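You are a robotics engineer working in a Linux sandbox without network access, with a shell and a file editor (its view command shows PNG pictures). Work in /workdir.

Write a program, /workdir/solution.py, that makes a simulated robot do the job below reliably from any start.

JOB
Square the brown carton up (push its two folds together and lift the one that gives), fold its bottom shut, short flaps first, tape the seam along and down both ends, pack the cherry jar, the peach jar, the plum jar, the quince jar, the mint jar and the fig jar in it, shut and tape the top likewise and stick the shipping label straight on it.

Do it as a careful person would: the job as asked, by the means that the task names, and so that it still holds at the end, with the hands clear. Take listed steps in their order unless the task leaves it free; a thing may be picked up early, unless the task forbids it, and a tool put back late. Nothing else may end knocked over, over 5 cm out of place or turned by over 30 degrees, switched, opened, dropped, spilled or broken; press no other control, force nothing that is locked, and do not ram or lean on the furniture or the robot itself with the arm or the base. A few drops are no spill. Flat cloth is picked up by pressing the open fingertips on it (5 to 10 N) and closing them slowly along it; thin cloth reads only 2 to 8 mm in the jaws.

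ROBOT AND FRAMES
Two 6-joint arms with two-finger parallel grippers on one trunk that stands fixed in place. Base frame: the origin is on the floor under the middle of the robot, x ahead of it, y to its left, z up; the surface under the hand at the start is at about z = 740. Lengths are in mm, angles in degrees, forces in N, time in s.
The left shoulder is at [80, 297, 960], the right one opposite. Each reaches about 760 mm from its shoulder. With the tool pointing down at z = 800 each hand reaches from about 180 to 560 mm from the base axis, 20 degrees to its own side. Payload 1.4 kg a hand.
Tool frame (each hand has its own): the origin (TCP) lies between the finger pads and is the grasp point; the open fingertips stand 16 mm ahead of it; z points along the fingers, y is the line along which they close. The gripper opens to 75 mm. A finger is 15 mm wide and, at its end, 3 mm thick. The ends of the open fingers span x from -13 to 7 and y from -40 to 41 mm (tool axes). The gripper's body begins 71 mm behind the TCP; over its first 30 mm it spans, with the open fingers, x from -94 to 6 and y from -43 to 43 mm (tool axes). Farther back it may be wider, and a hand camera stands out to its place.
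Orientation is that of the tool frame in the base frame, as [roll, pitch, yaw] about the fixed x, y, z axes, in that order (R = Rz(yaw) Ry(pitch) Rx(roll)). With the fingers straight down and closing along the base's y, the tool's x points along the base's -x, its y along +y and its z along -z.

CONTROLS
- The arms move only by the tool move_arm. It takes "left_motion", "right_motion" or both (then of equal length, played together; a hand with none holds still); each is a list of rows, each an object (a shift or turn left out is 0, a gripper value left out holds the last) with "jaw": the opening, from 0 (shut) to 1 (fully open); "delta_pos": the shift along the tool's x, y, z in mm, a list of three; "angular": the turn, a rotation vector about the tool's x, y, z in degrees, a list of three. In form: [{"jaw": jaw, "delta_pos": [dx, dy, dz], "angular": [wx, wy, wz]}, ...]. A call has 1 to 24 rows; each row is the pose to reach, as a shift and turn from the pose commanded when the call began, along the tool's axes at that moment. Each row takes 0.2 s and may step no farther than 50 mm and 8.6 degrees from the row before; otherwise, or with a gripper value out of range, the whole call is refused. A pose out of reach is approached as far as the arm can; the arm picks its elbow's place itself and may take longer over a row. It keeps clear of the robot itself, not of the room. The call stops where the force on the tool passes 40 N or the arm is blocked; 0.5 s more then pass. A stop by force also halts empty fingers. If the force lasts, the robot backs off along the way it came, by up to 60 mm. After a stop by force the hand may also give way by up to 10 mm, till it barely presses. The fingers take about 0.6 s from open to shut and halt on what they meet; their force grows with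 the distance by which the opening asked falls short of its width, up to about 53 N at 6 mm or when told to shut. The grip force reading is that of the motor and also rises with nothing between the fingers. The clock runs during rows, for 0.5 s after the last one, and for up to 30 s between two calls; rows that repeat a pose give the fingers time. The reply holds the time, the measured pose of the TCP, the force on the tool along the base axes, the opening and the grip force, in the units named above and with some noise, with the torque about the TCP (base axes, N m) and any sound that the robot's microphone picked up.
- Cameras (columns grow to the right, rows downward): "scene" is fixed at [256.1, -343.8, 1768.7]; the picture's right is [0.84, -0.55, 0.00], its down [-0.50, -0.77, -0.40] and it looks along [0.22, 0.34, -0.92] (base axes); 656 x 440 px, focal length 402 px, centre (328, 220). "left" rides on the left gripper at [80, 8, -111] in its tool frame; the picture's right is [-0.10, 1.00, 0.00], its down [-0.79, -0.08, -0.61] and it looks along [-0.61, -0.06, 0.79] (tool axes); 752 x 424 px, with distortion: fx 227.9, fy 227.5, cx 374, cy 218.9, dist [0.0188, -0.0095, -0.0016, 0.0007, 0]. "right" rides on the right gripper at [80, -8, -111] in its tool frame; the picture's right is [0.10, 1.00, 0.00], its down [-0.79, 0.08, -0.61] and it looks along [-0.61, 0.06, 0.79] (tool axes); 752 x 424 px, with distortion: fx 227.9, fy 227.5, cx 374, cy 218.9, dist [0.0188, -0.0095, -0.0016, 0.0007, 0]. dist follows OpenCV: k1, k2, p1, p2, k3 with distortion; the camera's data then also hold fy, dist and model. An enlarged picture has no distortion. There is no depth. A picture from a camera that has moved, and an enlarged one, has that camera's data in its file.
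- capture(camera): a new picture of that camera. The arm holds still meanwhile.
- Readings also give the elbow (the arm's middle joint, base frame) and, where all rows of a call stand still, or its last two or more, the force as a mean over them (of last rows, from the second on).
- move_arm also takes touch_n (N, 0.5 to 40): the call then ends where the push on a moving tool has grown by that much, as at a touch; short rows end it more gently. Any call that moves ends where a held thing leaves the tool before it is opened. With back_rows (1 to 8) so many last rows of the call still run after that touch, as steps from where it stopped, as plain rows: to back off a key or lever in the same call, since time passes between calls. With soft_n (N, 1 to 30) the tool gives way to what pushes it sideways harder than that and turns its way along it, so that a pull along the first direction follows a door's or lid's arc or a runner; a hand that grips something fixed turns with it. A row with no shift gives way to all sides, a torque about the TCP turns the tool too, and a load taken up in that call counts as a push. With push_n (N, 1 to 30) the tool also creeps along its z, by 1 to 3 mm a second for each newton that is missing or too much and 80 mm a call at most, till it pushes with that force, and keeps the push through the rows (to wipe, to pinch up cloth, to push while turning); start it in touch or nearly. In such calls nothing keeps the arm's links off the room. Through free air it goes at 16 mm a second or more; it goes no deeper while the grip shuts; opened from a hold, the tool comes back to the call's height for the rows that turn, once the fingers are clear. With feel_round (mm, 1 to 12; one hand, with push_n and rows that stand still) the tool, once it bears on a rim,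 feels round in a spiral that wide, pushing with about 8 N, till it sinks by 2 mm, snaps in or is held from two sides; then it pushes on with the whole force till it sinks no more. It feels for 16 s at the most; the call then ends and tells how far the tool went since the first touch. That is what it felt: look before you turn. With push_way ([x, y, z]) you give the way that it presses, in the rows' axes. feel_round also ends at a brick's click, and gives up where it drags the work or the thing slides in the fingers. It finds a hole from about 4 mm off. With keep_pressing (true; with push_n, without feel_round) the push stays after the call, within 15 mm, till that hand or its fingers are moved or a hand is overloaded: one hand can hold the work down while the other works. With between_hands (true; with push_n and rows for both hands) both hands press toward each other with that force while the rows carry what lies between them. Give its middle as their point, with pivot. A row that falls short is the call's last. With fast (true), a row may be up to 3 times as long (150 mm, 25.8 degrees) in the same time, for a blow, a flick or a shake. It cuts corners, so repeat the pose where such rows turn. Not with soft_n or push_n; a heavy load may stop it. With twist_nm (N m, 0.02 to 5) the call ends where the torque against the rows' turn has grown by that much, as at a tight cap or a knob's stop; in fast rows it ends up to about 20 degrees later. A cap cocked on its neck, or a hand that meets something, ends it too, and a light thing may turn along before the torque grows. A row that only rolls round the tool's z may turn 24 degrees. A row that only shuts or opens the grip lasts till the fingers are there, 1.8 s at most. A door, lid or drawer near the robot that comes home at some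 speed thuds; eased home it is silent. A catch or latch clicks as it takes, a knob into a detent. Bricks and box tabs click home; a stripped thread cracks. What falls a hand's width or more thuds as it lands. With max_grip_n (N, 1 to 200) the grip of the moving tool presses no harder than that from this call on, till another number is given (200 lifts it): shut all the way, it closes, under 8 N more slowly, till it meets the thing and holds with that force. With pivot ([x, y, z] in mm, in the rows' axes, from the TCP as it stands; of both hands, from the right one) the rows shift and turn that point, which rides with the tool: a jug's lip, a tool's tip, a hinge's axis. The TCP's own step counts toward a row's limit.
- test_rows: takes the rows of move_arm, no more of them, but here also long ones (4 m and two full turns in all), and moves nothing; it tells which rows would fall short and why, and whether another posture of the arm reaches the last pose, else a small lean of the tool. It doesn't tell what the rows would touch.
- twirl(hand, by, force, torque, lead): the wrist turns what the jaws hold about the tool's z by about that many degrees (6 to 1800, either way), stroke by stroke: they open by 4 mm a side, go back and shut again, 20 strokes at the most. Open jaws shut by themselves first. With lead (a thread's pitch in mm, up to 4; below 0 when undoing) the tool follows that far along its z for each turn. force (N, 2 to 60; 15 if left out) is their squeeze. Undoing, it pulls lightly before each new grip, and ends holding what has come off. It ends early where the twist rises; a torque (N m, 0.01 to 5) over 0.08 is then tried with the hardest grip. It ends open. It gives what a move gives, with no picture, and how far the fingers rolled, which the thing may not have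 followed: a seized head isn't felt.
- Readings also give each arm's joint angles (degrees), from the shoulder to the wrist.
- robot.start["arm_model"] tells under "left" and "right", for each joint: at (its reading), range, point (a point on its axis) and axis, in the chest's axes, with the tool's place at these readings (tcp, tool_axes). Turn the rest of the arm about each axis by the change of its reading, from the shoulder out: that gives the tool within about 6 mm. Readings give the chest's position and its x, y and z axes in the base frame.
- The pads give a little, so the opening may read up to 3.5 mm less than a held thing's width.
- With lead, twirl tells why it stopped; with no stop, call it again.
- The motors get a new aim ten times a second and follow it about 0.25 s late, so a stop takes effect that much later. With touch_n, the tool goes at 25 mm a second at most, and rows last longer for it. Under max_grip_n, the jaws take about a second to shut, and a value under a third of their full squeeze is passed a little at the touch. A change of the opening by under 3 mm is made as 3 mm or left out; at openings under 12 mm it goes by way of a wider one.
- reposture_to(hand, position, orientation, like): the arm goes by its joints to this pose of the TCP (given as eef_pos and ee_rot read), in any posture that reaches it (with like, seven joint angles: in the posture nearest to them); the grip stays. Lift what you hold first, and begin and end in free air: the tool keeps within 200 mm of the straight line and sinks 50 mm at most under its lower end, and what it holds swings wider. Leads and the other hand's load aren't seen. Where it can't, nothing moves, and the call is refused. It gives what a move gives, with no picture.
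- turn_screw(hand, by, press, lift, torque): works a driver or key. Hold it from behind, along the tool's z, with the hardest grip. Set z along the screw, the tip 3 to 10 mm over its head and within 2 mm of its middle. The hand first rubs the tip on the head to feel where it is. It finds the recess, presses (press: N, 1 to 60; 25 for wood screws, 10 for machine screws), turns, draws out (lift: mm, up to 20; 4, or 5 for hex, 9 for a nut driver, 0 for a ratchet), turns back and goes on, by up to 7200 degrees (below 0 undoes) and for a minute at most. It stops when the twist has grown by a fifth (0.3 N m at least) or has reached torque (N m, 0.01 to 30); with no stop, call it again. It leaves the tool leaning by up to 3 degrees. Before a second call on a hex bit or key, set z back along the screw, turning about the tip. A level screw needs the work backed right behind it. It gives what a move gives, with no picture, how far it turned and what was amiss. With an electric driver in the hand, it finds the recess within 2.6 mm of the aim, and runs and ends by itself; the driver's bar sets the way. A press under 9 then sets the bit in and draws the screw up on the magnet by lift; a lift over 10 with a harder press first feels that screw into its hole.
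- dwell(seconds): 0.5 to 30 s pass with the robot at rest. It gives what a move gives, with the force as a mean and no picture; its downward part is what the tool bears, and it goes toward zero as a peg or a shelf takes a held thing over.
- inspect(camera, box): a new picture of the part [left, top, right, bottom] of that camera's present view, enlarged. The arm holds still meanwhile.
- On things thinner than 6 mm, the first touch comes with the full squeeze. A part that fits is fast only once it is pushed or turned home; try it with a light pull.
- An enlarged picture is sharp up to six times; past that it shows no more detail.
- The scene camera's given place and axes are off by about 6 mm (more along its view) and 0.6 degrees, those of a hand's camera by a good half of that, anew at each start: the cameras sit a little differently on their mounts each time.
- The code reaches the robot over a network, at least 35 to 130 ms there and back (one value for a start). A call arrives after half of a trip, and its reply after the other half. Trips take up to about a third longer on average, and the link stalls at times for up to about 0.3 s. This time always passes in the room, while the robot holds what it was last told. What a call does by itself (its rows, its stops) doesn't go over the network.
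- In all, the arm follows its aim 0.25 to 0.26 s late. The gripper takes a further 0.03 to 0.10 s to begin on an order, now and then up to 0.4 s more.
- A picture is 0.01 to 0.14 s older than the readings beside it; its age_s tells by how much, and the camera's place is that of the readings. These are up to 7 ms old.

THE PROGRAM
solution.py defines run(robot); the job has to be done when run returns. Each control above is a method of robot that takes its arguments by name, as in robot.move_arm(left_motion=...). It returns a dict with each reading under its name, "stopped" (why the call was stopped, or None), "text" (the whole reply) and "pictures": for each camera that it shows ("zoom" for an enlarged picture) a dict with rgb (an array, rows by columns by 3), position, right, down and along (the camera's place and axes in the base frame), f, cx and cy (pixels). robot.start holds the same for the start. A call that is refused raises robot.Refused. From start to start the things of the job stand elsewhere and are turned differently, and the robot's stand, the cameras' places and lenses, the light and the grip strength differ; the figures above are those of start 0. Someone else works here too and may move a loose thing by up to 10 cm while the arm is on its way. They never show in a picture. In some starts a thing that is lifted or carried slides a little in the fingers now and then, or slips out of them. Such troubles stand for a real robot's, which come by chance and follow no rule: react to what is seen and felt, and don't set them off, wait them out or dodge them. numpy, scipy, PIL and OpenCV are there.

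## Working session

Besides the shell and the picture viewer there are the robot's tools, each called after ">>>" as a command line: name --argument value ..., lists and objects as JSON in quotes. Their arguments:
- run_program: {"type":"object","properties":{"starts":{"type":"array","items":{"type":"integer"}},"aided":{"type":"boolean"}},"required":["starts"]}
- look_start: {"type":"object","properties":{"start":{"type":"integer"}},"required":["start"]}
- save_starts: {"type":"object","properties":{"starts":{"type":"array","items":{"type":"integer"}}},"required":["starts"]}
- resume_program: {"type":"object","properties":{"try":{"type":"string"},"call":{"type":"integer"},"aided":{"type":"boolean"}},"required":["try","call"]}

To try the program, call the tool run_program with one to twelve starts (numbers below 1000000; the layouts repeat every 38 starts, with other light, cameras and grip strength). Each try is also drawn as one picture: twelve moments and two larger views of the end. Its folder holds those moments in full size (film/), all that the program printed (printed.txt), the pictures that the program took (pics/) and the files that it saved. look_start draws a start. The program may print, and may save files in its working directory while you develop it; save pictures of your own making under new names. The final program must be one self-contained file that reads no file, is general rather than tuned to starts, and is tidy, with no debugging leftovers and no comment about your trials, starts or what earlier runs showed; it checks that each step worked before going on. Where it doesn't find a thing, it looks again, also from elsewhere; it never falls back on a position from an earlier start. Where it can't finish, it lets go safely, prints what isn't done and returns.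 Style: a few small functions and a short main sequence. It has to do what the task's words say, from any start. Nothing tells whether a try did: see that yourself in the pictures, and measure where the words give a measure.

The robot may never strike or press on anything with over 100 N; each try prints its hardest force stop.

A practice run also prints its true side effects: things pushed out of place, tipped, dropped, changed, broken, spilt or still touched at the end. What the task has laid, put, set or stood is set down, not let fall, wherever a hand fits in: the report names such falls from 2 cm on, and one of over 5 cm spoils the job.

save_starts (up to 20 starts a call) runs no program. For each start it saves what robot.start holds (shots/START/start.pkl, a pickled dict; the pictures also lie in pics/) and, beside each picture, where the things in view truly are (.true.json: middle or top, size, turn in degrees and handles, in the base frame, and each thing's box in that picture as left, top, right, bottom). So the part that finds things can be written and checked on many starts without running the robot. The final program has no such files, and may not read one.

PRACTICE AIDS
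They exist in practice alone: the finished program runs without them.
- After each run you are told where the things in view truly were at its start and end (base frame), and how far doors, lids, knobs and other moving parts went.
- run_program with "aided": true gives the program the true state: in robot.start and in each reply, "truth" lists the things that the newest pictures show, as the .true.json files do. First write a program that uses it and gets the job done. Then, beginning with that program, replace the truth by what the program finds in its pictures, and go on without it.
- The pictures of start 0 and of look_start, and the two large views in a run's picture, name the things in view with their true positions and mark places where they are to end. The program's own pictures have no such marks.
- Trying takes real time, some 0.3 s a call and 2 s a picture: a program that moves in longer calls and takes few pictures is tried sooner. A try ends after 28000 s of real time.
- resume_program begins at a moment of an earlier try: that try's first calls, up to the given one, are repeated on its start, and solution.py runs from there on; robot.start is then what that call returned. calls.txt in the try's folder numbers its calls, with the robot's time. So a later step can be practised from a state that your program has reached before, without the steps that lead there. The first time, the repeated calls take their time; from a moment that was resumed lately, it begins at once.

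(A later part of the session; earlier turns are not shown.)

```bash
cd /workdir/src && cat room.py plan.py survey.py
```

```text
# ---------------------------------------------------------------- the room

def likeliest(views, thing, shifts, offsets):
    """The state among these shifts that lays the thing's rim best on the views, and how well it does."""
    borne, shown = contrast(views, thing, moves_about(vec(*thing.state[:2], 0), shifts * (1, 1, 0), shifts * Z), offsets)
    score = borne / (shown + shown.max() / 8 + 1)
    return thing.state + shifts[score.argmax()], score.max()


def pinpoint(views, thing):
    """Fits the thing, whose state is nearly right, to the views that show it well. Returns the best support."""
    n, best = len(thing.state), 0.0
    doubt = np.diag(np.r_[thing.spread(), np.zeros(48)] ** 2)
    for view in views:
        x, after, support = refine(view, thing, doubt)
        if support > 0.5:
            thing.state, doubt = thing.state + x[:n], after
        best = max(best, support)
    return best


def refind(views, thing):
    """Fits a known thing anew, where it was or moved off by a hand's width. Returns whether the views show it."""
    before, fits = thing.state, []
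    for radius, swing, step in ((12, 6, 4), (120, thing.swing, 8)):
        thing.state = before + np.r_[search(views, thing, radius, swing, step), np.zeros(len(before) - 3)]
        fits.append((pinpoint(views, thing), thing.state))
        if fits[-1][0] > 0.8:
            break
    support, thing.state = max(fits + [(0.6, before)], key=lambda fit: fit[0])
    return support > 0.6


def lid_scores(views, spots):
    """How much a pale lid with a golden rim all round seems to lie over each spot."""
    ring, tops = disc(0, 0, 0, 1), np.column_stack([spots, np.full(len(spots), TABLE + LID)])
    borne = shown = 0
    for view in views:
        ray = view.camera()[:3, 3] - tops
        (inner, seen), (rim, also) = [view.sample(view.rgb, tops[:, None] + r * ring) for r in (11, 21)]
        signs = np.clip([(inner[..., 2] - rim[..., 2]) / (inner[..., 2] + rim[..., 2] + 20) / 0.18,
                         (rim[..., 0] - rim[..., 2]) / (rim.sum(-1) + 20) / 0.1 + 0.9,
                         (inner.min(-1) / (inner.max(-1) + 20) - 0.4) / 0.12], -1, 1).min(0)
        weight = (500 * ray[:, 2] / norm(ray, axis=1) ** 2) ** 2 * (seen & also).all(1)
        borne, shown = borne + weight * (signs.mean(1) - 0.7 * signs.std(1)), shown + weight
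    return borne / (shown + 0.5)


class Room:
    """The table and what is known to stand on it."""
    SPOTS = grid(np.arange(150, 850, 5), np.arange(-700, 700, 5))

    def __init__(self):
        self.carton = self.gun = self.gun_home = self.gun_park = self.label = self.board = self.rim = None
        self.jars, self.packed, self.lifted, self.kept = [], [], [], []

    def things(self):
        return [thing for thing in (self.carton, self.gun, self.label, self.board, *self.jars) if thing and thing not in self.lifted]

    def clearance(self, points, but=(), radii=0):
        """How far each set of points, or balls, keeps from all things but these."""
        return np.min([(distance(points, *part) - radii).min(-1) for thing in self.things() if thing not in but for part in thing.solids()], 0)

    def inland(self, points):
        """How far each point lies inside the table's edge."""
        along = unit(np.roll(self.rim, -1, 0) - self.rim)
        d = points[..., None, :2] - self.rim
        return (along[:, 0] * d[..., 1] - along[:, 1] * d[..., 0]).min(-1)

    def vacant(self, points):
        """How far each point lies inside the table's edge and off what is kept free."""
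        return np.min([self.inland(points), *[distance(points, *part) - 12 for part in self.kept]], 0)

    def find_table(self, views):
        samples = [view.sample(view.tints['teal'], np.column_stack([self.SPOTS, np.full(len(self.SPOTS), TABLE)])) for view in views]
        teal, seen = sum((tint > 0) & seen for tint, seen in samples), sum(seen for _, seen in samples)
        top = cv2.morphologyEx(((teal > 0.75 * seen) & (teal > 0)).reshape(140, -1).astype(np.uint8), cv2.MORPH_OPEN, np.ones((5, 5)))
        self.rim = cv2.approxPolyDP(cv2.convexHull(self.SPOTS[top.ravel() > 0].astype('f4')), 5, True)[:, 0].astype(float)

    def find_fixtures(self, views):
        """Looks for those of the gun, the label and the sheet that are not yet found."""
        def found(thing, bounds, steps, offsets):
            thing.state, score = likeliest(views, thing, spread(bounds, steps), offsets)
            return thing if score > 0.28 and pinpoint(views, thing) > 0.7 else None

        self.board = self.board or found(Board((680, 0, 0)), (220, 300, 40), (14, 20, 5), (12, 25))
        self.label = self.label or found(Label((550, 0, 0)), (290, 640, 60), (13, 13, 15), (7, 14))
        self.gun = self.gun or found(Gun(likeliest(views, Hub((450, 0, 0)), spread((320, 650, 0), (8, 8, 1)), (6, 10))[0]), (8, 8, 180), (4, 4, 2), (5, 9))

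    def likeliest_lid(self, views, spots, but=()):
        """The free one of these spots over which the views best show a lid, and how well they do."""
        spots = spots[(self.inland(spots) > 10) & (self.clearance(np.column_stack([spots, np.full(len(spots), TABLE + 5)])[:, None], but) > 15)]
        if not len(spots):
            return None, 0
        spots = spots[lid_scores(views, spots).argmax()] + spread((5, 5), (1, 1))
        scores = lid_scores(views, spots)
        return spots[scores >= scores.max() - 0.1].mean(0), scores.max()

    def find_jars(self, views, count):
        while len(self.jars) < count:
            spot, score = self.likeliest_lid(views, self.SPOTS)
            if score < 0.22:
                break
            self.jars.append(Jar((*spot, 0)))

    def renew(self, views, thing):
        """Finds a known thing anew; returns whether the views show it."""
        if thing not in self.jars:
            return refind(views, thing)
        for radius, least in ((12, 0.25), (140, 0.4)):
            spot, score = self.likeliest_lid(views, thing.state[:2] + spread((radius, radius), (3, 3)), [thing])
            if score > least:
                thing.state = vec(*spot, thing.state[2])
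                return True
        return False


# ---------------------------------------------------------------- keeping clear

def hand_points(width):
    """Points on the skin of a hand with its jaws this wide open, in tool axes: 24 on the fingers, then the rest."""
    finger = np.vstack([np.linspace(FINGER[k], FINGER[k + 4], 3) for k in (1, 3, 5, 7)]) + (0, width / 2, 0)
    return np.vstack([finger, finger * (1, -1, 1), grid((-94, -60, -27, 7), (-44, 0, 44), (-68, -90)), grid((-75, -13), (-32, 32), (-125, -160, -195)), CAMERA])


def forearm(side, T):
    """Points along the middle of the forearm, from the elbow to the wrist."""
    q = joints(side, T)[..., None]
    (s, c), upper, fore = sincos(-SIGN[side] * q[..., 0, :]), sincos(q[..., 1, :]), sincos(q[..., 1, :] + q[..., 2, :] - 13.8)
    out, up = [264 * a + b * np.linspace(0, 252, 6) for a, b in zip(upper, fore)]
    return np.stack([60 + c * (20 + out), 300 * SIGN[side] + s * (20 + out), 960 + up], -1)


def limb(side, T, width, load=np.zeros((0, 3))):
    """Hand, load and forearm as balls: their centres and radii."""
    hand = at(T, np.vstack([hand_points(width), load]))
    return np.concatenate([hand, forearm(side, T)], -2), np.r_[np.zeros(hand.shape[-2]), [42] * 6]


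def apart(one, other):
    """The gap between two limbs."""
    return (norm(one[0][..., None, :] - other[0][..., None, :, :], axis=-1) - one[1][:, None] - other[1]).min((-1, -2))


def merit(ease, enough):
    """Ease counts for nothing past enough, and much where it is scant."""
    return np.minimum(ease, enough) + 8 * np.minimum(ease - 4, 0)


def frames(spots, z=TABLE):
    """The poses of these rows of x, y and yaw."""
    return moves_about(np.zeros(3), spots * (1, 1, 0) + z * Z, spots * Z)


def mirrored(side, target, azimuth, dip, spin, distance):
    """A gaze that is given for the left hand, for either hand."""
    k = SIGN[side]
    return gaze(vec(*target) * (1, k, 1), k * azimuth, dip, k * spin, distance)


REST = {side: mirrored(side, (440, 20, 790), -55, 40, 15, 520) for side in SIDES}
OTHER = {LEFT: RIGHT, RIGHT: LEFT}


class Cell(Rig):
    """The robot in its room."""

    def __init__(self, robot):
        super().__init__(robot)
        self.room = Room()

    def view(self, side):
        return View(self.arm[side], self.arm[OTHER[side]], self.call('capture', camera=side)['pictures'][side])

    def load(self, side, thing, grip):
        """Notes that the hand holds the thing, with the tool at grip in the thing's frame."""
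        arm = self.arm[side]
        arm.thing, arm.grip, arm.load = thing, grip, at(inv(grip), thing.outline())
        arm.weight, arm.centre = thing.weight, at(inv(grip), thing.centre)
        self.room.lifted.append(thing)

    def release(self, side, place, opening):
        """Lets go of what the hand holds, which now stands at this x, y and yaw."""
        arm = self.arm[side]
        arm.thing.state = vec(*place)
        self.room.lifted.remove(arm.thing)
        arm.unload()
        self.grip(side, opening)

    def ease(self, side, poses, but=(), width=0):
        """About how many degrees or double millimetres the arm has to spare at each pose, before its limits, the table or a thing."""
        centres, radii = limb(side, poses, width)
        return np.minimum(margin(side, poses), np.minimum(self.room.clearance(centres, but, radii), centres[..., 24:, 2].min(-1) - TABLE + 6) / 2)

    def easiest(self, side, options, but=(), width=0, costs=0, enough=15):
        """The index and ease of the best of these options, each of which is some poses that are all needed."""
        eases = self.ease(side, np.array(options), but, width).min(1)
        best = (merit(eases, enough) - costs).argmax()
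        return best, eases[best]

    def freedom(self, side, poses, width):
        """How far the arm and its load keep from the table, the things and the other arm at each pose."""
        other = self.arm[OTHER[side]]
        centres, radii = own = limb(side, poses, width, self.arm[side].load)
        gaps = self.room.clearance(centres, (), radii), centres[..., 2].min(-1) - TABLE, apart(own, limb(other.side, other.goal, other.jaw, other.load)) - 25
        return np.min(gaps, 0)

    def travel(self, side, T, jaw=None):
        """Takes the hand to T through free air."""
        A, width = self.goal(side), max(self.arm[side].jaw, jaw or 0)
        if norm(gap(A, T)) < 0.1 and jaw in (None, self.arm[side].jaw):
            return
        if margin(side, T) < -2:
            raise Trouble(f'the {side} hand cannot reach its work')
        exits, entries = [[[]] + [[B] for B in (raised(E, 40), raised(E, 90), raised(E, 160), E @ pose((0, 0, -70)), sweep(side, E, REST[side], 2)[0])
                                  if margin(side, B) > 3] for E in (A, T)]

        def rated(stops):
            path = np.array([P for a, b in zip([A] + stops, stops + [T]) for P in sweep(side, a, b)])
            room = np.minimum(self.freedom(side, path, width), 6 * margin(side, path) + 10)
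            return (np.maximum(28 - room, 0) ** 2).sum() / 20 + len(path), room, path

        ways = [rated([])]
        if ways[0][1].min() < 28:
            ways += [rated(first + middle + last) for first in exits for last in entries for middle in ([], [REST[side]])]
        _, room, path = min(ways, key=lambda way: way[0])
        if room.min() < min(0, room[0], room[-1]) - 3:
            raise Trouble(f'the {side} hand has no free way')
        self.go(side, *path, jaw=jaw, push=(0, 0, 0), step=45)
        if norm(self.arm[side].force()) > 14:
            self.settle(side)
            self.go(side, T)

    def rest(self, *sides):
        for side in sides or SIDES:
            self.travel(side, REST[side], jaw=None if self.arm[side].thing else 0)

    def look(self, side, target, distance=330):
        """A view of the target from the nearest good place."""
        azimuth = bearing(target - SHOULDER[side])
        ways = grid((-30, 0, 30), (70, 60, 50, 40), (-40, 0, 40), (0, 80))
        options = [[gaze(target, azimuth + aside, dip, spin, distance + more)] for aside, dip, spin, more in ways]
        self.travel(side, options[self.easiest(side, options, costs=np.abs(ways - (0, 70, 0, 0)) @ (0.02, 0.2, 0.02, 0.05))[0]][0])
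        return self.view(side)

    def best_place(self, spots, z, needs, body, but, feet, costs=0, width=0, enough=18):
        """Of these places for a thing, the one at which the hands' needs (side, pose in the thing's frame) and its body fit best, and how well."""
        places, pairs, needs = frames(spots, z), [T for side, T in needs if side == BOTH], [need for need in needs if need[0] != BOTH]
        scores = np.min([margin(side, places @ T) for side, T in needs] + [self.room.vacant(at(places, feet)).min(1) / 2], 0)
        costs = costs + 0 * scores
        rank = merit(scores, enough) - costs
        best = (-np.inf, None, None)
        for part in np.array_split(np.argsort(-rank), len(rank) // 200 + 1):
            if rank[part[0]] <= best[0]:
                break
            F = places[part]
            eases = np.min([scores[part], self.room.clearance(at(F, body), but) / 2, *[self.ease(side, F @ T, but, width) for side, T in needs],
                            *[(apart(limb(LEFT, F @ A, 0), limb(RIGHT, F @ B, 0)) - 35) / 2 for A, B in pairs]], 0)
            merits = merit(eases, enough) - costs[part]
            best = max(best, (merits.max(), spots[part[merits.argmax()]], eases[merits.argmax()]), key=lambda entry: entry[0])
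        return best[1:]


# ---------------------------------------------------------------- looking round

CALIBRATION_GAZES = [((430, 20, 750), *way) for way in ((-50, 45, 90, 380), (-20, 45, -30, 380), (-20, 45, -90, 320), (-70, 75, -110, 320),
                                                        (-90, 40, -30, 320), (-60, 25, -60, 380), (-80, 30, 30, 380))]
SIDE_GAZES = [((560, 200, 770), -12, 52, 0, 400), ((520, 420, 770), 12, 52, 0, 400), ((260, 420, 770), 90, 60, 0, 340)]
MORE_GAZES = [((620, 60, 770), -25, 45, 0, 420), ((640, 400, 770), 10, 45, 0, 400), ((400, 540, 770), 45, 52, 0, 380), ((300, 150, 770), -80, 58, 0, 340)]


def calibrate(cell, view, doubt):
    """Learns the arms' faults from a view of the flat carton. Returns the doubt that is left of both."""
    carton, before, unknown = cell.room.carton, cell.room.carton.state, doubt[0, 0] > 900

    def fit(shift, doubt):
        carton.state = before + np.r_[shift, np.zeros(9)]
        x, after, support = refine(view, carton, doubt, aim_error(view, carton), (14, 10, 6, 4, 3, 2, 2))
        return support * (x @ np.linalg.pinv(doubt, 1e-9) @ x < 60), carton.state + x[:12], x[12:], after

    fits = [fit((0, 0, yaw), doubt) for yaw in ((0, 180) if unknown else (0,))]
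    if max(entry[0] for entry in fits) < 0.7:
        carton.state = before
        shift = search([view], carton, 130, 45, 10)
        moved = [fit(shift + (0, 0, yaw), doubt + np.diag(np.r_[50, 50, 10, np.zeros(57)] ** 2)) for yaw in ((0, 180) if unknown else (0,))]
        fits += [entry for entry in moved if entry[0] > 0.8]
    _, carton.state, change, after = max(fits + [(0.75 if unknown else 0.55, before, np.zeros(48), doubt)], key=lambda entry: entry[0])
    for side, part in zip(SIDES, change.reshape(2, 24)):
        cell.arm[side].learn(cell.arm[side].fault + part)
    return after


def tour(cell, side, gazes):
    for way in gazes:
        cell.go(side, *sweep(side, cell.goal(side), mirrored(side, *way)), step=45)
        yield cell.view(side)
    cell.go(side, *sweep(side, cell.goal(side), REST[side]), step=45)


def survey(cell):
    """Calibrates both arms on the flat carton and finds the things."""
    room = cell.room
    cell.move({side: sweep(side, cell.goal(side), REST[side]) for side in SIDES}, jaw=dict.fromkeys(SIDES, 0), step=45)
    views = [cell.view(side) for side in SIDES]
    room.carton = Carton((420, 30, 0, 178, *[0] * 8))
    room.carton.state[:3] += search(views, room.carton, 200, 90, 14)
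    doubt = np.diag(np.r_[50, 50, 10, np.zeros(9), FAULT_SPREAD, FAULT_SPREAD] ** 2)
    for view in views:
        doubt = calibrate(cell, view, doubt)
    close = []
    for side in SIDES:
        for k, view in enumerate(tour(cell, side, CALIBRATION_GAZES + SIDE_GAZES)):
            if k < len(CALIBRATION_GAZES):
                doubt = calibrate(cell, view, doubt)
            (close if k < len(CALIBRATION_GAZES) else views).append(view)
    if doubt[0, 0] > 100:
        raise Trouble('the flat carton was not found')
    room.carton.state[2] = wrapped(room.carton.state[2])
    room.find_table(views + close)
    for more in ([], MORE_GAZES):
        views += [view for side in SIDES if more for view in tour(cell, side, more)]
        room.find_fixtures(views)
        room.find_jars(views + close, 6)
        if room.gun and room.label and len(room.jars) == 6:
            room.gun_home = Gun(room.gun.state)
            return
    raise Trouble('not all things were found')


def likelier(views, carton, flaps, bend):
    """How much better the views bear out the carton with these flaps at this bend than with them as they are thought to be."""
    def score():
        found = [edges(view, Outline(view, carton, carton.state, 7), 2)[:2] for view in views]
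        return sum(hits.sum() - 0.62 * seen.sum() for seen, hits in found)

    before, thought = score(), carton.state.copy()
    carton.state[4:8][list(flaps)] = bend
    after, carton.state = score(), thought
    return after - before


def other_form(views, carton):
    """Finds the carton in one of the other forms that its last handling may have left it in."""
    fits = [(0.7, carton.axes, carton.state)]
    for carton.axes, carton.state in carton.else_forms:
        if refind(views, carton):
            fits.append((pinpoint(views, carton), carton.axes, carton.state))
    support, carton.axes, carton.state = max(fits, key=lambda fit: fit[0])
    return support > 0.7


def see_carton(cell):
    """Takes the hands to rest and finds the carton anew from there, else from nearer. Returns the views."""
    carton = cell.room.carton
    cell.rest()
    views, shape = [cell.view(side) for side in SIDES], carton.state[3:].copy()
    for side in (*SIDES, None):
        found = refind(views, carton)
        carton.seen, carton.state[3:] = carton.state[3:].copy(), shape
        if found or other_form(views, carton):
            carton.else_forms = []
            return views
        if side:
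            views.append(cell.look(side, carton.pose()[:3, 3], 400))
            cell.rest(side)
    raise Trouble('the carton was not found')


def confirm(cell):
    """Makes sure, just before the hands close in, that the carton has not been moved."""
    carton, before = cell.room.carton, cell.room.carton.state
    seen = refind([cell.view(side) for side in SIDES], carton)
    change = carton.state - before
    if seen and (norm(change[:2]) > 12 or abs(change[2]) > 5):
        raise Trouble('the carton was moved')
    carton.state = before
```

```bash
cd /workdir/src && cat fetch.py shift.py square.py
```

```text
# ---------------------------------------------------------------- picking up and putting down

def locate(cell, side, thing):
    """Finds a thing anew from where the hand is, else from elsewhere."""
    for distance in (None, 330, 420):
        view = cell.look(side, vec(*thing.state[:2], TABLE + 40), distance) if distance else cell.view(side)
        if cell.room.renew([view], thing):
            return
    raise Trouble(f'the {thing.name} was not found')


def take(cell, side, thing, choose):
    """Picks a thing up with the grip that choose gives for its present place. Returns the tool's pose in the thing's frame."""
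    arm = cell.arm[side]
    for _ in range(4):
        T = choose()
        cell.travel(side, raised(T, 70), jaw=thing.opening)
        grip = inv(thing.pose()) @ T
        locate(cell, side, thing)
        if norm(gap(cell.goal(side), raised(thing.pose() @ grip, 70))[:3]) < 12:
            T = thing.pose() @ grip
            cell.go(side, raised(T, 40), T, step=14, hold=1)
            grip = grip @ nudged(np.eye(4), gap(np.eye(4), inv(T) @ arm.true()) * (1, 0, 1, 0, 1, 0))
            if abs(cell.grip(side, 0) - thing.width) > 6:
                raise Trouble(f'the {thing.name} is not in the fingers')
            cell.load(side, thing, grip)
            cell.go(side, raised(T, 12), step=8)
            return grip
    raise Trouble(f'the {thing.name} does not keep still')


def check_gun(cell):
    """Finds out how the gun has shifted in the fingers. Returns whether it could be seen."""
    arm, view = cell.arm[RIGHT], cell.view(RIGHT)
    gun, states = HeldGun(arm.true(), arm.grip), spread((20, 0, 0, 36), (2, 1, 1, 2))
    borne, shown = contrast([view], gun, np.array([gun.pose(state) for state in states]) @ inv(gun.pose()), (2, 4))
    gun.state = states[(borne / (shown + 20)).argmax()]
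    change, _, support = refine(view, gun, np.diag(np.r_[5, 3, 2, 6, np.zeros(48)] ** 2), reaches=(14, 10, 6, 4, 3, 2, 2))
    cell.fit = gun.state + change[:4], support
    if support > 0.6:
        cell.room.lifted.remove(arm.thing)
        cell.load(RIGHT, arm.thing, inv(gun.pose(gun.state + change[:4])) @ gun.tool)
    return support > 0.6


def put(cell, side, place):
    """Sets what the hand holds down at this x, y and yaw."""
    arm = cell.arm[side]
    cell.travel(side, raised(placed(*place) @ arm.grip, 22))
    if arm.thing is cell.room.gun:
        check_gun(cell)
    T = placed(*place) @ arm.grip
    cell.go(side, raised(T, 12), step=10)
    cell.go(side, raised(T, -1), step=5, hold=1)
    cell.release(side, place, arm.thing.opening)
    cell.go(side, raised(T, 70), step=18)


def jar_grips(side, spot, leans):
    azimuth = bearing(spot[:2] - SHOULDER[side][:2])
    ways = [(lean, yaw) for lean in leans for yaw in (range(-105, 106, 15) if lean == 0 else (-25, 0, 25))]
    return [pose((*spot[:2], TABLE + 55 - lean / 8), rot(Z, azimuth + yaw) @ rot(Y, -lean) @ DOWN) for lean, yaw in ways], np.array(ways)


def jar_grip(cell, side, jar, leans=(0, 15, 30, 40, 50, 57, 64)):
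    """The best grip on a jar, upright if that can be, and its ease."""
    grips, ways = jar_grips(side, jar.state, leans)
    best, ease = cell.easiest(side, [[T, raised(T, 70)] for T in grips], [jar], 68, ways[:, 0] / 10 + np.abs(ways[:, 1]) / 100, 9)
    return grips[best], ease


def astray(spots, spare=0):
    """How far jars at these spots are from the store left of the work, where the left hand can take them from above."""
    reach = norm(spots[..., :2] - SHOULDER[LEFT][:2], axis=-1)
    return np.maximum(315 + 2 * spare - spots[..., 1], 0) / 3 + np.maximum(reach + spare - 445, 0)


def store_jar(cell, side):
    """Sets the jar in this hand down in the store, or as far toward it as the hand can."""
    jar, grip = cell.arm[side].thing, cell.arm[side].grip
    spots = grid(np.arange(240, 640, 15), np.arange(-100, 600 if side == LEFT else 140, 15), range(-75, 76, 15))
    spots[:, 2] -= bearing(grip[:3, 1]) - 90
    spots[:, 2] += bearing((spots - SHOULDER[side]).T)
    costs = astray(spots, 15) / 8 - np.minimum(spots[:, 1], 540) / 150 - spots[:, 0] / 300
    place, ease = cell.best_place(spots, TABLE, [(side, grip), (side, raised(grip, 70))], np.vstack([disc(0, 0, 30, 27), 30 * Z]), [jar], disc(0, 0, 0, 25), costs, 68, 9)
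    put(cell, side, place if ease > 2 else jar.state)
    jar.moves += 1


def clear_jars(cell):
    """Stores the jars that stand in the way of the work or too far off to be packed."""
    while True:
        strays = [jar for jar in cell.room.jars if jar.moves < 3 and (astray(jar.state) > 0 or jar_grip(cell, LEFT, jar, (0,))[1] < 1)]
        eases = {(side, jar): min(jar_grip(cell, side, jar)[1], 7) - 5 * (side == RIGHT) - 3 * jar.moves + astray(jar.state) / 500 for side in SIDES for jar in strays}
        if not eases:
            return
        side, jar = max(eases, key=eases.get)
        cell.rest(OTHER[side])
        take(cell, side, jar, lambda: jar_grip(cell, side, jar)[0])
        store_jar(cell, side)


# The gun is moved with the hand's camera toward its butt, but can only be worked with the camera toward its roller.
CARRY_GRIPS = [pose((-125 + lean, -27, 23), rot(Y, -lean) @ DOWN) for lean in (20, 10, 0)]
WORK_GRIP = pose((-75.5, -27, 25), rot(Y, -25) @ DOWN @ rot(Z, 180))


def take_gun(cell, grips, *places):
    """Takes the gun by the one of these grips that best suits where it lies and these other places."""
    gun = cell.room.gun

    def choose():
        options = [[raised(G @ grip, h) for G in (gun.pose(), *places) for h in (0, 70)] for grip in grips]
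        return options[cell.easiest(RIGHT, options, [gun, cell.room.gun_home], 55, np.arange(len(grips)) / 2, 8)[0]][0]

    return take(cell, RIGHT, gun, choose)


def gun_park(cell, grips):
    """A place for the gun off to the right that suits these grips and the working grip."""
    gun, spots = cell.room.gun, grid(np.arange(200, 620, 15), np.arange(-660, -150, 15), range(-180, 180, 10))
    costs = np.maximum(at(frames(spots), gun.outline())[..., 1].max(1) + 400, 0) / 15
    needs = [(RIGHT, raised(grip, h)) for grip in grips + [WORK_GRIP] for h in (0, 70)]
    return cell.best_place(spots, TABLE, needs, gun.outline(), [gun], disc(0, 0, 0, 60), costs, 55, 12)[0]


def park_gun(cell):
    """Lays the gun out of the way, turned so that it can be taken for work."""
    grip = take_gun(cell, CARRY_GRIPS)
    cell.room.gun_park = gun_park(cell, [grip])
    put(cell, RIGHT, cell.room.gun_park)
    cell.rest(RIGHT)


def return_gun(cell):
    home = cell.room.gun_home
    take_gun(cell, CARRY_GRIPS, home.pose())
    put(cell, RIGHT, home.state)
    cell.rest()


# ---------------------------------------------------------------- moving the carton

OUT = np.array([-Y, X, Y, -X])
HUG_SPOT = vec(5, 0, 16)


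def level(carton):
    """The level frame at the carton's middle that all work on it is given in."""
    return placed(*carton.state[:3], carton.pose()[2, 3])


def shell(carton):
    """Points on the carton in its level frame, and on the ground that it needs to turn on."""
    points = skin(*carton.bounds()) @ carton.axes.T
    return np.vstack([points, disc(0, 0, points[:, 2].min(), min(norm(points[:, :2], axis=1).max(), 135))])


def drags():
    """Holds with a fingertip of each hand pressed on the flat carton."""
    return [{side: pose((0, 0, 0), rot(Z, a)) @ touching((0, k * min(108 / (abs(sincos(a)[0]) + 0.01), 130), 5 - k), rot(X, -22 * k) @ rot(Y, -lean) @ DOWN)
             for side, k in SIGN.items()} for a in (-80, -60, -40, -20, 0, 20, 40) for lean in (5, 22)]


def pinch(carton, k, lean):
    return pose((76.7 - 0.7 * carton.state[4 + k]) * OUT[k] + 88 * Z, rot(Y, -lean) @ DOWN)


def pinches(carton):
    """Holds on one of the long flaps that stand up."""
    return [{side: pinch(carton, k, lean)} for k in (0, 2) if abs(carton.state[4 + k]) < 25 for side in SIDES for lean in (10, 25, 38)]


def hugs(carton, yaws=(0, 90)):
    """Holds between both hands' fingertips on the middle of two walls; the wrists stand back by the swings."""
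    return [{side: pose((0, 0, 0), rot(Z, yaw)) @ held(k * (115.5 if yaw else 80.5) * Y, rot(Y, swing) @ frame(-0.72 * k * Y - 0.69 * Z, -X) @ rot(Y, -7), HUG_SPOT)
             for (side, k), swing in zip(SIGN.items(), swings)} for yaw in yaws for swings in ((-62, -40), (-55, -48), (-45, -58), (-35, -35), (-15, -15))]


def drag(cell, hold, path):
    for side, T in hold.items():
        cell.travel(side, raised(path[0] @ T, 30), jaw=0)
    confirm(cell)
    cell.press({side: path[0] @ T for side, T in hold.items()}, dict.fromkeys(hold, -7 * Z))
    cell.move({side: path[0] @ T for side, T in hold.items()}, push={side: 4 * unit((path[-1] @ T - path[0] @ T)[:3, 3] + 1e-6) - 7 * Z for side, T in hold.items()})
    cell.move({side: [F @ T for F in path] for side, T in hold.items()}, step=12, hold=2)
    cell.lift(40, *hold)


def carry(cell, hold, path):
    (side, T), = hold.items()
    cell.travel(side, raised(path[0] @ T, 70), jaw=40)
    confirm(cell)
    cell.go(side, path[0] @ T, step=15)
    cell.grip(side, 0)
    cell.go(side, *[raised(F @ T, 3) for F in path], path[-1] @ T, step=15)
    for _ in range(3):
        cell.go(side, push=cell.arm[side].push + 0.3 * cell.arm[side].behind() * (1, 1, 0), hold=1)
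    cell.go(side, push=0 * Z, hold=1)
    cell.grip(side, 30)
    cell.go(side, raised(cell.goal(side), 70))


def hug(cell, hold, path):
    outward = {side: unit(at(T, HUG_SPOT)) for side, T in hold.items()}

    def both(places, off=0, force=0, **options):
        cell.move({side: [F @ pose(off * outward[side]) @ T for F in places] for side, T in hold.items()},
                  push={side: -force * places[-1][:3, :3] @ outward[side] for side in hold}, **options)

    for side, T in hold.items():
        cell.travel(side, path[0] @ pose(35 * outward[side]) @ T, jaw=0)
        cell.arm[side].spot = HUG_SPOT
    confirm(cell)
    both(path[:1], 3, step=10)
    both(path[:1] * 4, force=15)
    both(path, force=15, step=15)
    both(path[-1:] * 4)
    both(path[-1:], 35, step=10)
    for arm in cell.arm.values():
        arm.unload()


def carton_place(cell, needs, body, z, feet, spots=None):
    """The best place near the carton's present one for these needs, and its ease."""
    carton = cell.room.carton
    if spots is None:
        spots = grid(np.arange(270, 600, 15), np.arange(-200, 201, 20), np.arange(-112.5, 38, 7.5) + 60 * (carton.state[3] > 172))
    costs = norm(spots[:, :2] - carton.state[:2], axis=1) / 80 + np.abs(spots[:, 2] - carton.state[2]) / 30
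    return cell.best_place(spots, z, needs, body, [carton], feet, costs)


def footing(carton):
    return 0.9 * skin(*carton.bounds()) @ carton.axes.T


def plan_shift(cell, holds, needs, body, then=()):
    """The hold that takes the carton to the best place for the needs and for these further moves: hold, path and ease."""
    carton, F, plans = cell.room.carton, level(cell.room.carton), []
    for hold in holds:
        first = min(cell.ease(side, np.array([F @ T, raised(F @ T, 70)]), [carton]).min() for side, T in hold.items())
        if first > 1:
            held_needs = [(side, move @ T) for side, T in hold.items() for move in (np.eye(4), pose(70 * Z), *then)]
            place, ease = carton_place(cell, needs + held_needs, body, F[2, 3], footing(carton))
            plans.append((min(ease, first + 6), hold, place))
    if not plans:
        raise Trouble('no hand can move the carton')
    ease, hold, place = max(plans, key=lambda plan: plan[0])
    return hold, list(frames(np.linspace(carton.state[:3], place, 9), F[2, 3])), ease


def bring(cell, needs, body=np.zeros((0, 3)), enough=7):
    """Moves the carton until the hands' needs, and these points of what they carry, fit where it stands. Returns its level frame."""
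    carton = cell.room.carton
    for tries_left in (3, 2, 1, 0):
        ease = carton_place(cell, needs, np.vstack([body, 0 * Z]), level(carton)[2, 3], footing(carton), carton.state[None, :3])[1]
        if ease > enough or not tries_left:
            break
        mover, holds = (drag, drags()) if carton.state[3] > 172 else (carry, pinches(carton)) if pinches(carton) else (hug, hugs(carton))
        hold, path, better = plan_shift(cell, holds, needs, np.vstack([body, shell(carton)]))
        if better < ease + 2 or better < 2 < ease:
            break
        mover(cell, hold, path)
        carton.state[:3] = *path[-1][:2, 3], bearing(path[-1][:3, 0])
        see_carton(cell)
    if ease < 0:
        raise Trouble('there is no room to work on the carton')
    return level(carton)


def resting(F, points):
    """The pose F, raised or lowered until the lowest of these points in it is on the table."""
    return raised(F, TABLE - at(F, points)[:, 2].min())


def tip_over(cell):
    """Turns the carton a quarter turn away from the robot between both hands."""
    carton = cell.room.carton
    points, height = corners(*carton.bounds()) @ carton.axes.T, level(carton)[2, 3]

    def tumble(share):
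        return raised(resting(pose((-50 * share, 0, 0), rot(Y, 90 * share)), points), 4 + 8 * np.sin(np.pi * share) - height)

    body = np.vstack([at(tumble(share), shell(carton)) for share in (0, 0.3, 0.6, 1)])
    hold, path, ease = plan_shift(cell, hugs(carton, (0,)), [], body, [tumble(0.5), tumble(1), raised(tumble(1), 30)])
    if ease < 0:
        raise Trouble('there is no room to turn the carton over')
    start, end = path[-1], path[-1] @ tumble(1)
    axes, state = rot(Y, 90) @ carton.axes, np.r_[end[:2, 3], bearing(end[:3, 1]) - 90, carton.state[3:]]
    if axes[2, 2] < -0.5:
        axes, state[3:] = np.eye(3), (180 - state[3], *state[[8, 11, 10, 9, 4, 7, 6, 5]])
    carton.else_forms = [(carton.axes, np.r_[start[:2, 3], bearing(start[:3, 0]), carton.state[3:]]), (axes, state)]
    hug(cell, hold, [path[0], *[raised(F, 4) for F in path], *[start @ tumble(share) for share in np.linspace(0.05, 1, 20)], raised(end, -4)])
    carton.axes, carton.state = carton.else_forms.pop()
    see_carton(cell)


def turn_over(cell):
    for _ in range(4):
        if cell.room.carton.state[8] < 45:
            tip_over(cell)
    if cell.room.carton.state[8] < 45:
        raise Trouble('the carton does not turn over')


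# ---------------------------------------------------------------- squaring the carton
# The flat carton's level frame has x along the tube and y toward the fold that lies on the table.

HOOK_JAW, HOOK_BEND, FLAP_SET, HOOK_TIP = 22, 42, 20, vec(7, 14, 16)


def flap_axes(bend):
    """The tool along the near long flap of the upper wall, when that is bent out this far."""
    return rot(Y, bend) @ rot(Z, 22) @ frame(X, -Y)


def on_flap(rise, bend=HOOK_BEND, radius=32):
    """The fingertips on that flap, this far from its crease, when the short walls have risen by this angle."""
    s, c = sincos(rise)
    return held(vec(-46, 75 - 150 * c, 150 * s - 0.9) - radius * rot(Y, bend) @ X, flap_axes(bend))


def under_flap(x, height):
    """The lower fingertip, with its lowest edge at this height above the table, at the middle of that flap."""
    return held((x, -75, height - 6.1), flap_axes(HOOK_BEND), HOOK_TIP)


def fold_stop(off=0, height=0):
    return touching((-65, 194 + off, height - 6.1), rot(X, -32) @ DOWN)


HOLD_DOWN = touching((20, 10, 6), rot(X, -30) @ rot(Y, -10) @ DOWN)


def skim(cell, F):
    """Feels for the table with the lower fingertip, and glides that just above it to under the flap. Returns the frame as felt."""
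    arm, rise = cell.arm[RIGHT], 0
    arm.spot = HOOK_TIP
    cell.go(RIGHT, F @ under_flap(-150, 9), step=12)
    F = raised(F, cell.touch_down(RIGHT, F @ under_flap(-150, 0), range(2, -14, -3)))
    cell.go(RIGHT, F @ under_flap(-154, 8), F @ under_flap(-148, 6), step=3)
    for x in (-141, -134, -128, -122, -116):
        cell.go(RIGHT, F @ under_flap(x, 4.5 + rise), step=3)
        rise += 0.5 * (arm.behind()[2] - rise) + 2 * (arm.force()[2] < -5)
    return F


def hook_flap(cell):
    """Holds the flat carton down with the left hand, while the right one gets under the upper flap's overhang, lifts it and pinches it."""
    F = bring(cell, [(LEFT, HOLD_DOWN), (RIGHT, under_flap(-145, 0)), (RIGHT, under_flap(-145, 40)), (RIGHT, on_flap(2))], enough=4)
    cell.travel(LEFT, raised(F @ HOLD_DOWN, 30), jaw=0)
    cell.travel(RIGHT, F @ under_flap(-140, 40), jaw=HOOK_JAW)
    confirm(cell)
    cell.press({LEFT: F @ HOLD_DOWN}, {LEFT: -22 * Z - 3 * F[:3, 0]})
    G = skim(cell, F)
    for bend, radius in ((4, 68), (9, 68), (16, 68), (24, 68), (32, 67), (40, 64), (47, 58), (47, 48), (47, 38)):
        spring, R = min(bend / 2.5, 6), rot(Y, bend)
        x, _, height = vec(-48, 0, 6.5) - radius * R @ X
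        cell.go(RIGHT, G @ under_flap(x, height), push=G[:3, :3] @ R @ (2 + spring, 0, spring), step=3)
    cell.arm[RIGHT].unload()
    cell.go(RIGHT, G @ on_flap(2), jaw=0, push=0 * Z, step=3, hold=3)
    cell.lift(40, LEFT)
    if cell.arm[RIGHT].width < 1:
        raise Trouble('the flap is not in the fingers')
    return G


def open_tube(cell, F):
    """Pushes the folds together and lifts the one that gives, on past square, so that the walls spring back to it."""
    carton = cell.room.carton
    needs = [(RIGHT, on_flap(rise)) for rise in (2, 45, 90, 120, 140)] + [(LEFT, fold_stop()), (LEFT, fold_stop(25, 40))]
    place, ease = carton_place(cell, needs, np.vstack([shell(carton), skin((-121, 180, 40), (121, 320, 150))]), F[2, 3], footing(carton))
    cell.travel(LEFT, REST[LEFT])
    path = frames(np.linspace(carton.state[:3], place, 5), F[2, 3])
    cell.go(RIGHT, *path @ on_flap(2), step=15, hold=2)
    F, carton.state[:3] = path[-1], place
    left = F[:3, 1]
    cell.travel(LEFT, F @ fold_stop(12, 30))
    cell.press({LEFT: [F @ fold_stop(8, 4), F @ fold_stop(0, 0)]}, {LEFT: -8 * Z})
    shifted = F @ pose(6 * Y)
    cell.go(RIGHT, shifted @ on_flap(2), push=6 * left, step=3)
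    cell.go(RIGHT, *[shifted @ on_flap(rise) for rise in range(5, 31, 3)])
    cell.go(RIGHT, *[shifted @ on_flap(rise) for rise in range(35, 106, 5)], push=3 * left - 2 * Z)
    cell.go(RIGHT, shifted @ on_flap(110), push=1 * left - 6 * Z, step=5)
    cell.go(LEFT, F @ fold_stop(30, 10), F @ fold_stop(130, 110), push=0 * Z)
    cell.go(LEFT, *sweep(LEFT, cell.goal(LEFT), held(SHOULDER[LEFT], rot(Z, 30), SHOULDER[LEFT]) @ REST[LEFT]), step=45)
    cell.go(RIGHT, *[shifted @ on_flap(rise) for rise in range(115, 141, 5)], push=-7 * Z)
    cell.call('dwell', seconds=8)
    cell.go(RIGHT, *[shifted @ on_flap(rise) for rise in range(135, 89, -5)], push=0 * Z)
    return shifted


def stand_up(cell, F):
    """Lifts the open tube by its flap, and stands it on its far end with that flap toward the right hand."""
    carton, points = cell.room.carton, corners((-121.3, -113.5, -78.5), (121.3, 113.5, 78.5))
    grip = pose((0, -75, -72.4)) @ on_flap(90, FLAP_SET, 38)
    upright = pose((0, 0, 0), rot(Z, -90) @ rot(Y, 90)) @ grip
    carton.state, carton.axes = vec(*F[:2, 3], -45, 90, -FLAP_SET, *[0] * 7), np.eye(3)
    needs = [(side, raised(T, height)) for side, T in ((RIGHT, upright), (LEFT, pinch(carton, 2, 25))) for height in (0, 70)]
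    carton.state[:3], _ = carton_place(cell, needs, shell(carton), level(carton)[2, 3], footing(carton))
    T = level(carton) @ upright
    way = sweep(RIGHT, raised(cell.goal(RIGHT), 80), raised(T, 20))
    cell.go(RIGHT, *[raised(resting(P @ inv(grip), points), 20) @ grip for P in [cell.goal(RIGHT)] + way], step=18)
    cell.touch_down(RIGHT, T, range(10, -16, -4))
    cell.grip(RIGHT, 30)
    cell.go(RIGHT, T @ pose((0, 0, -40)), raised(T @ pose((0, 0, -40)), 35))


def square_up(cell):
    stand_up(cell, open_tube(cell, hook_flap(cell)))
    see_carton(cell)
```

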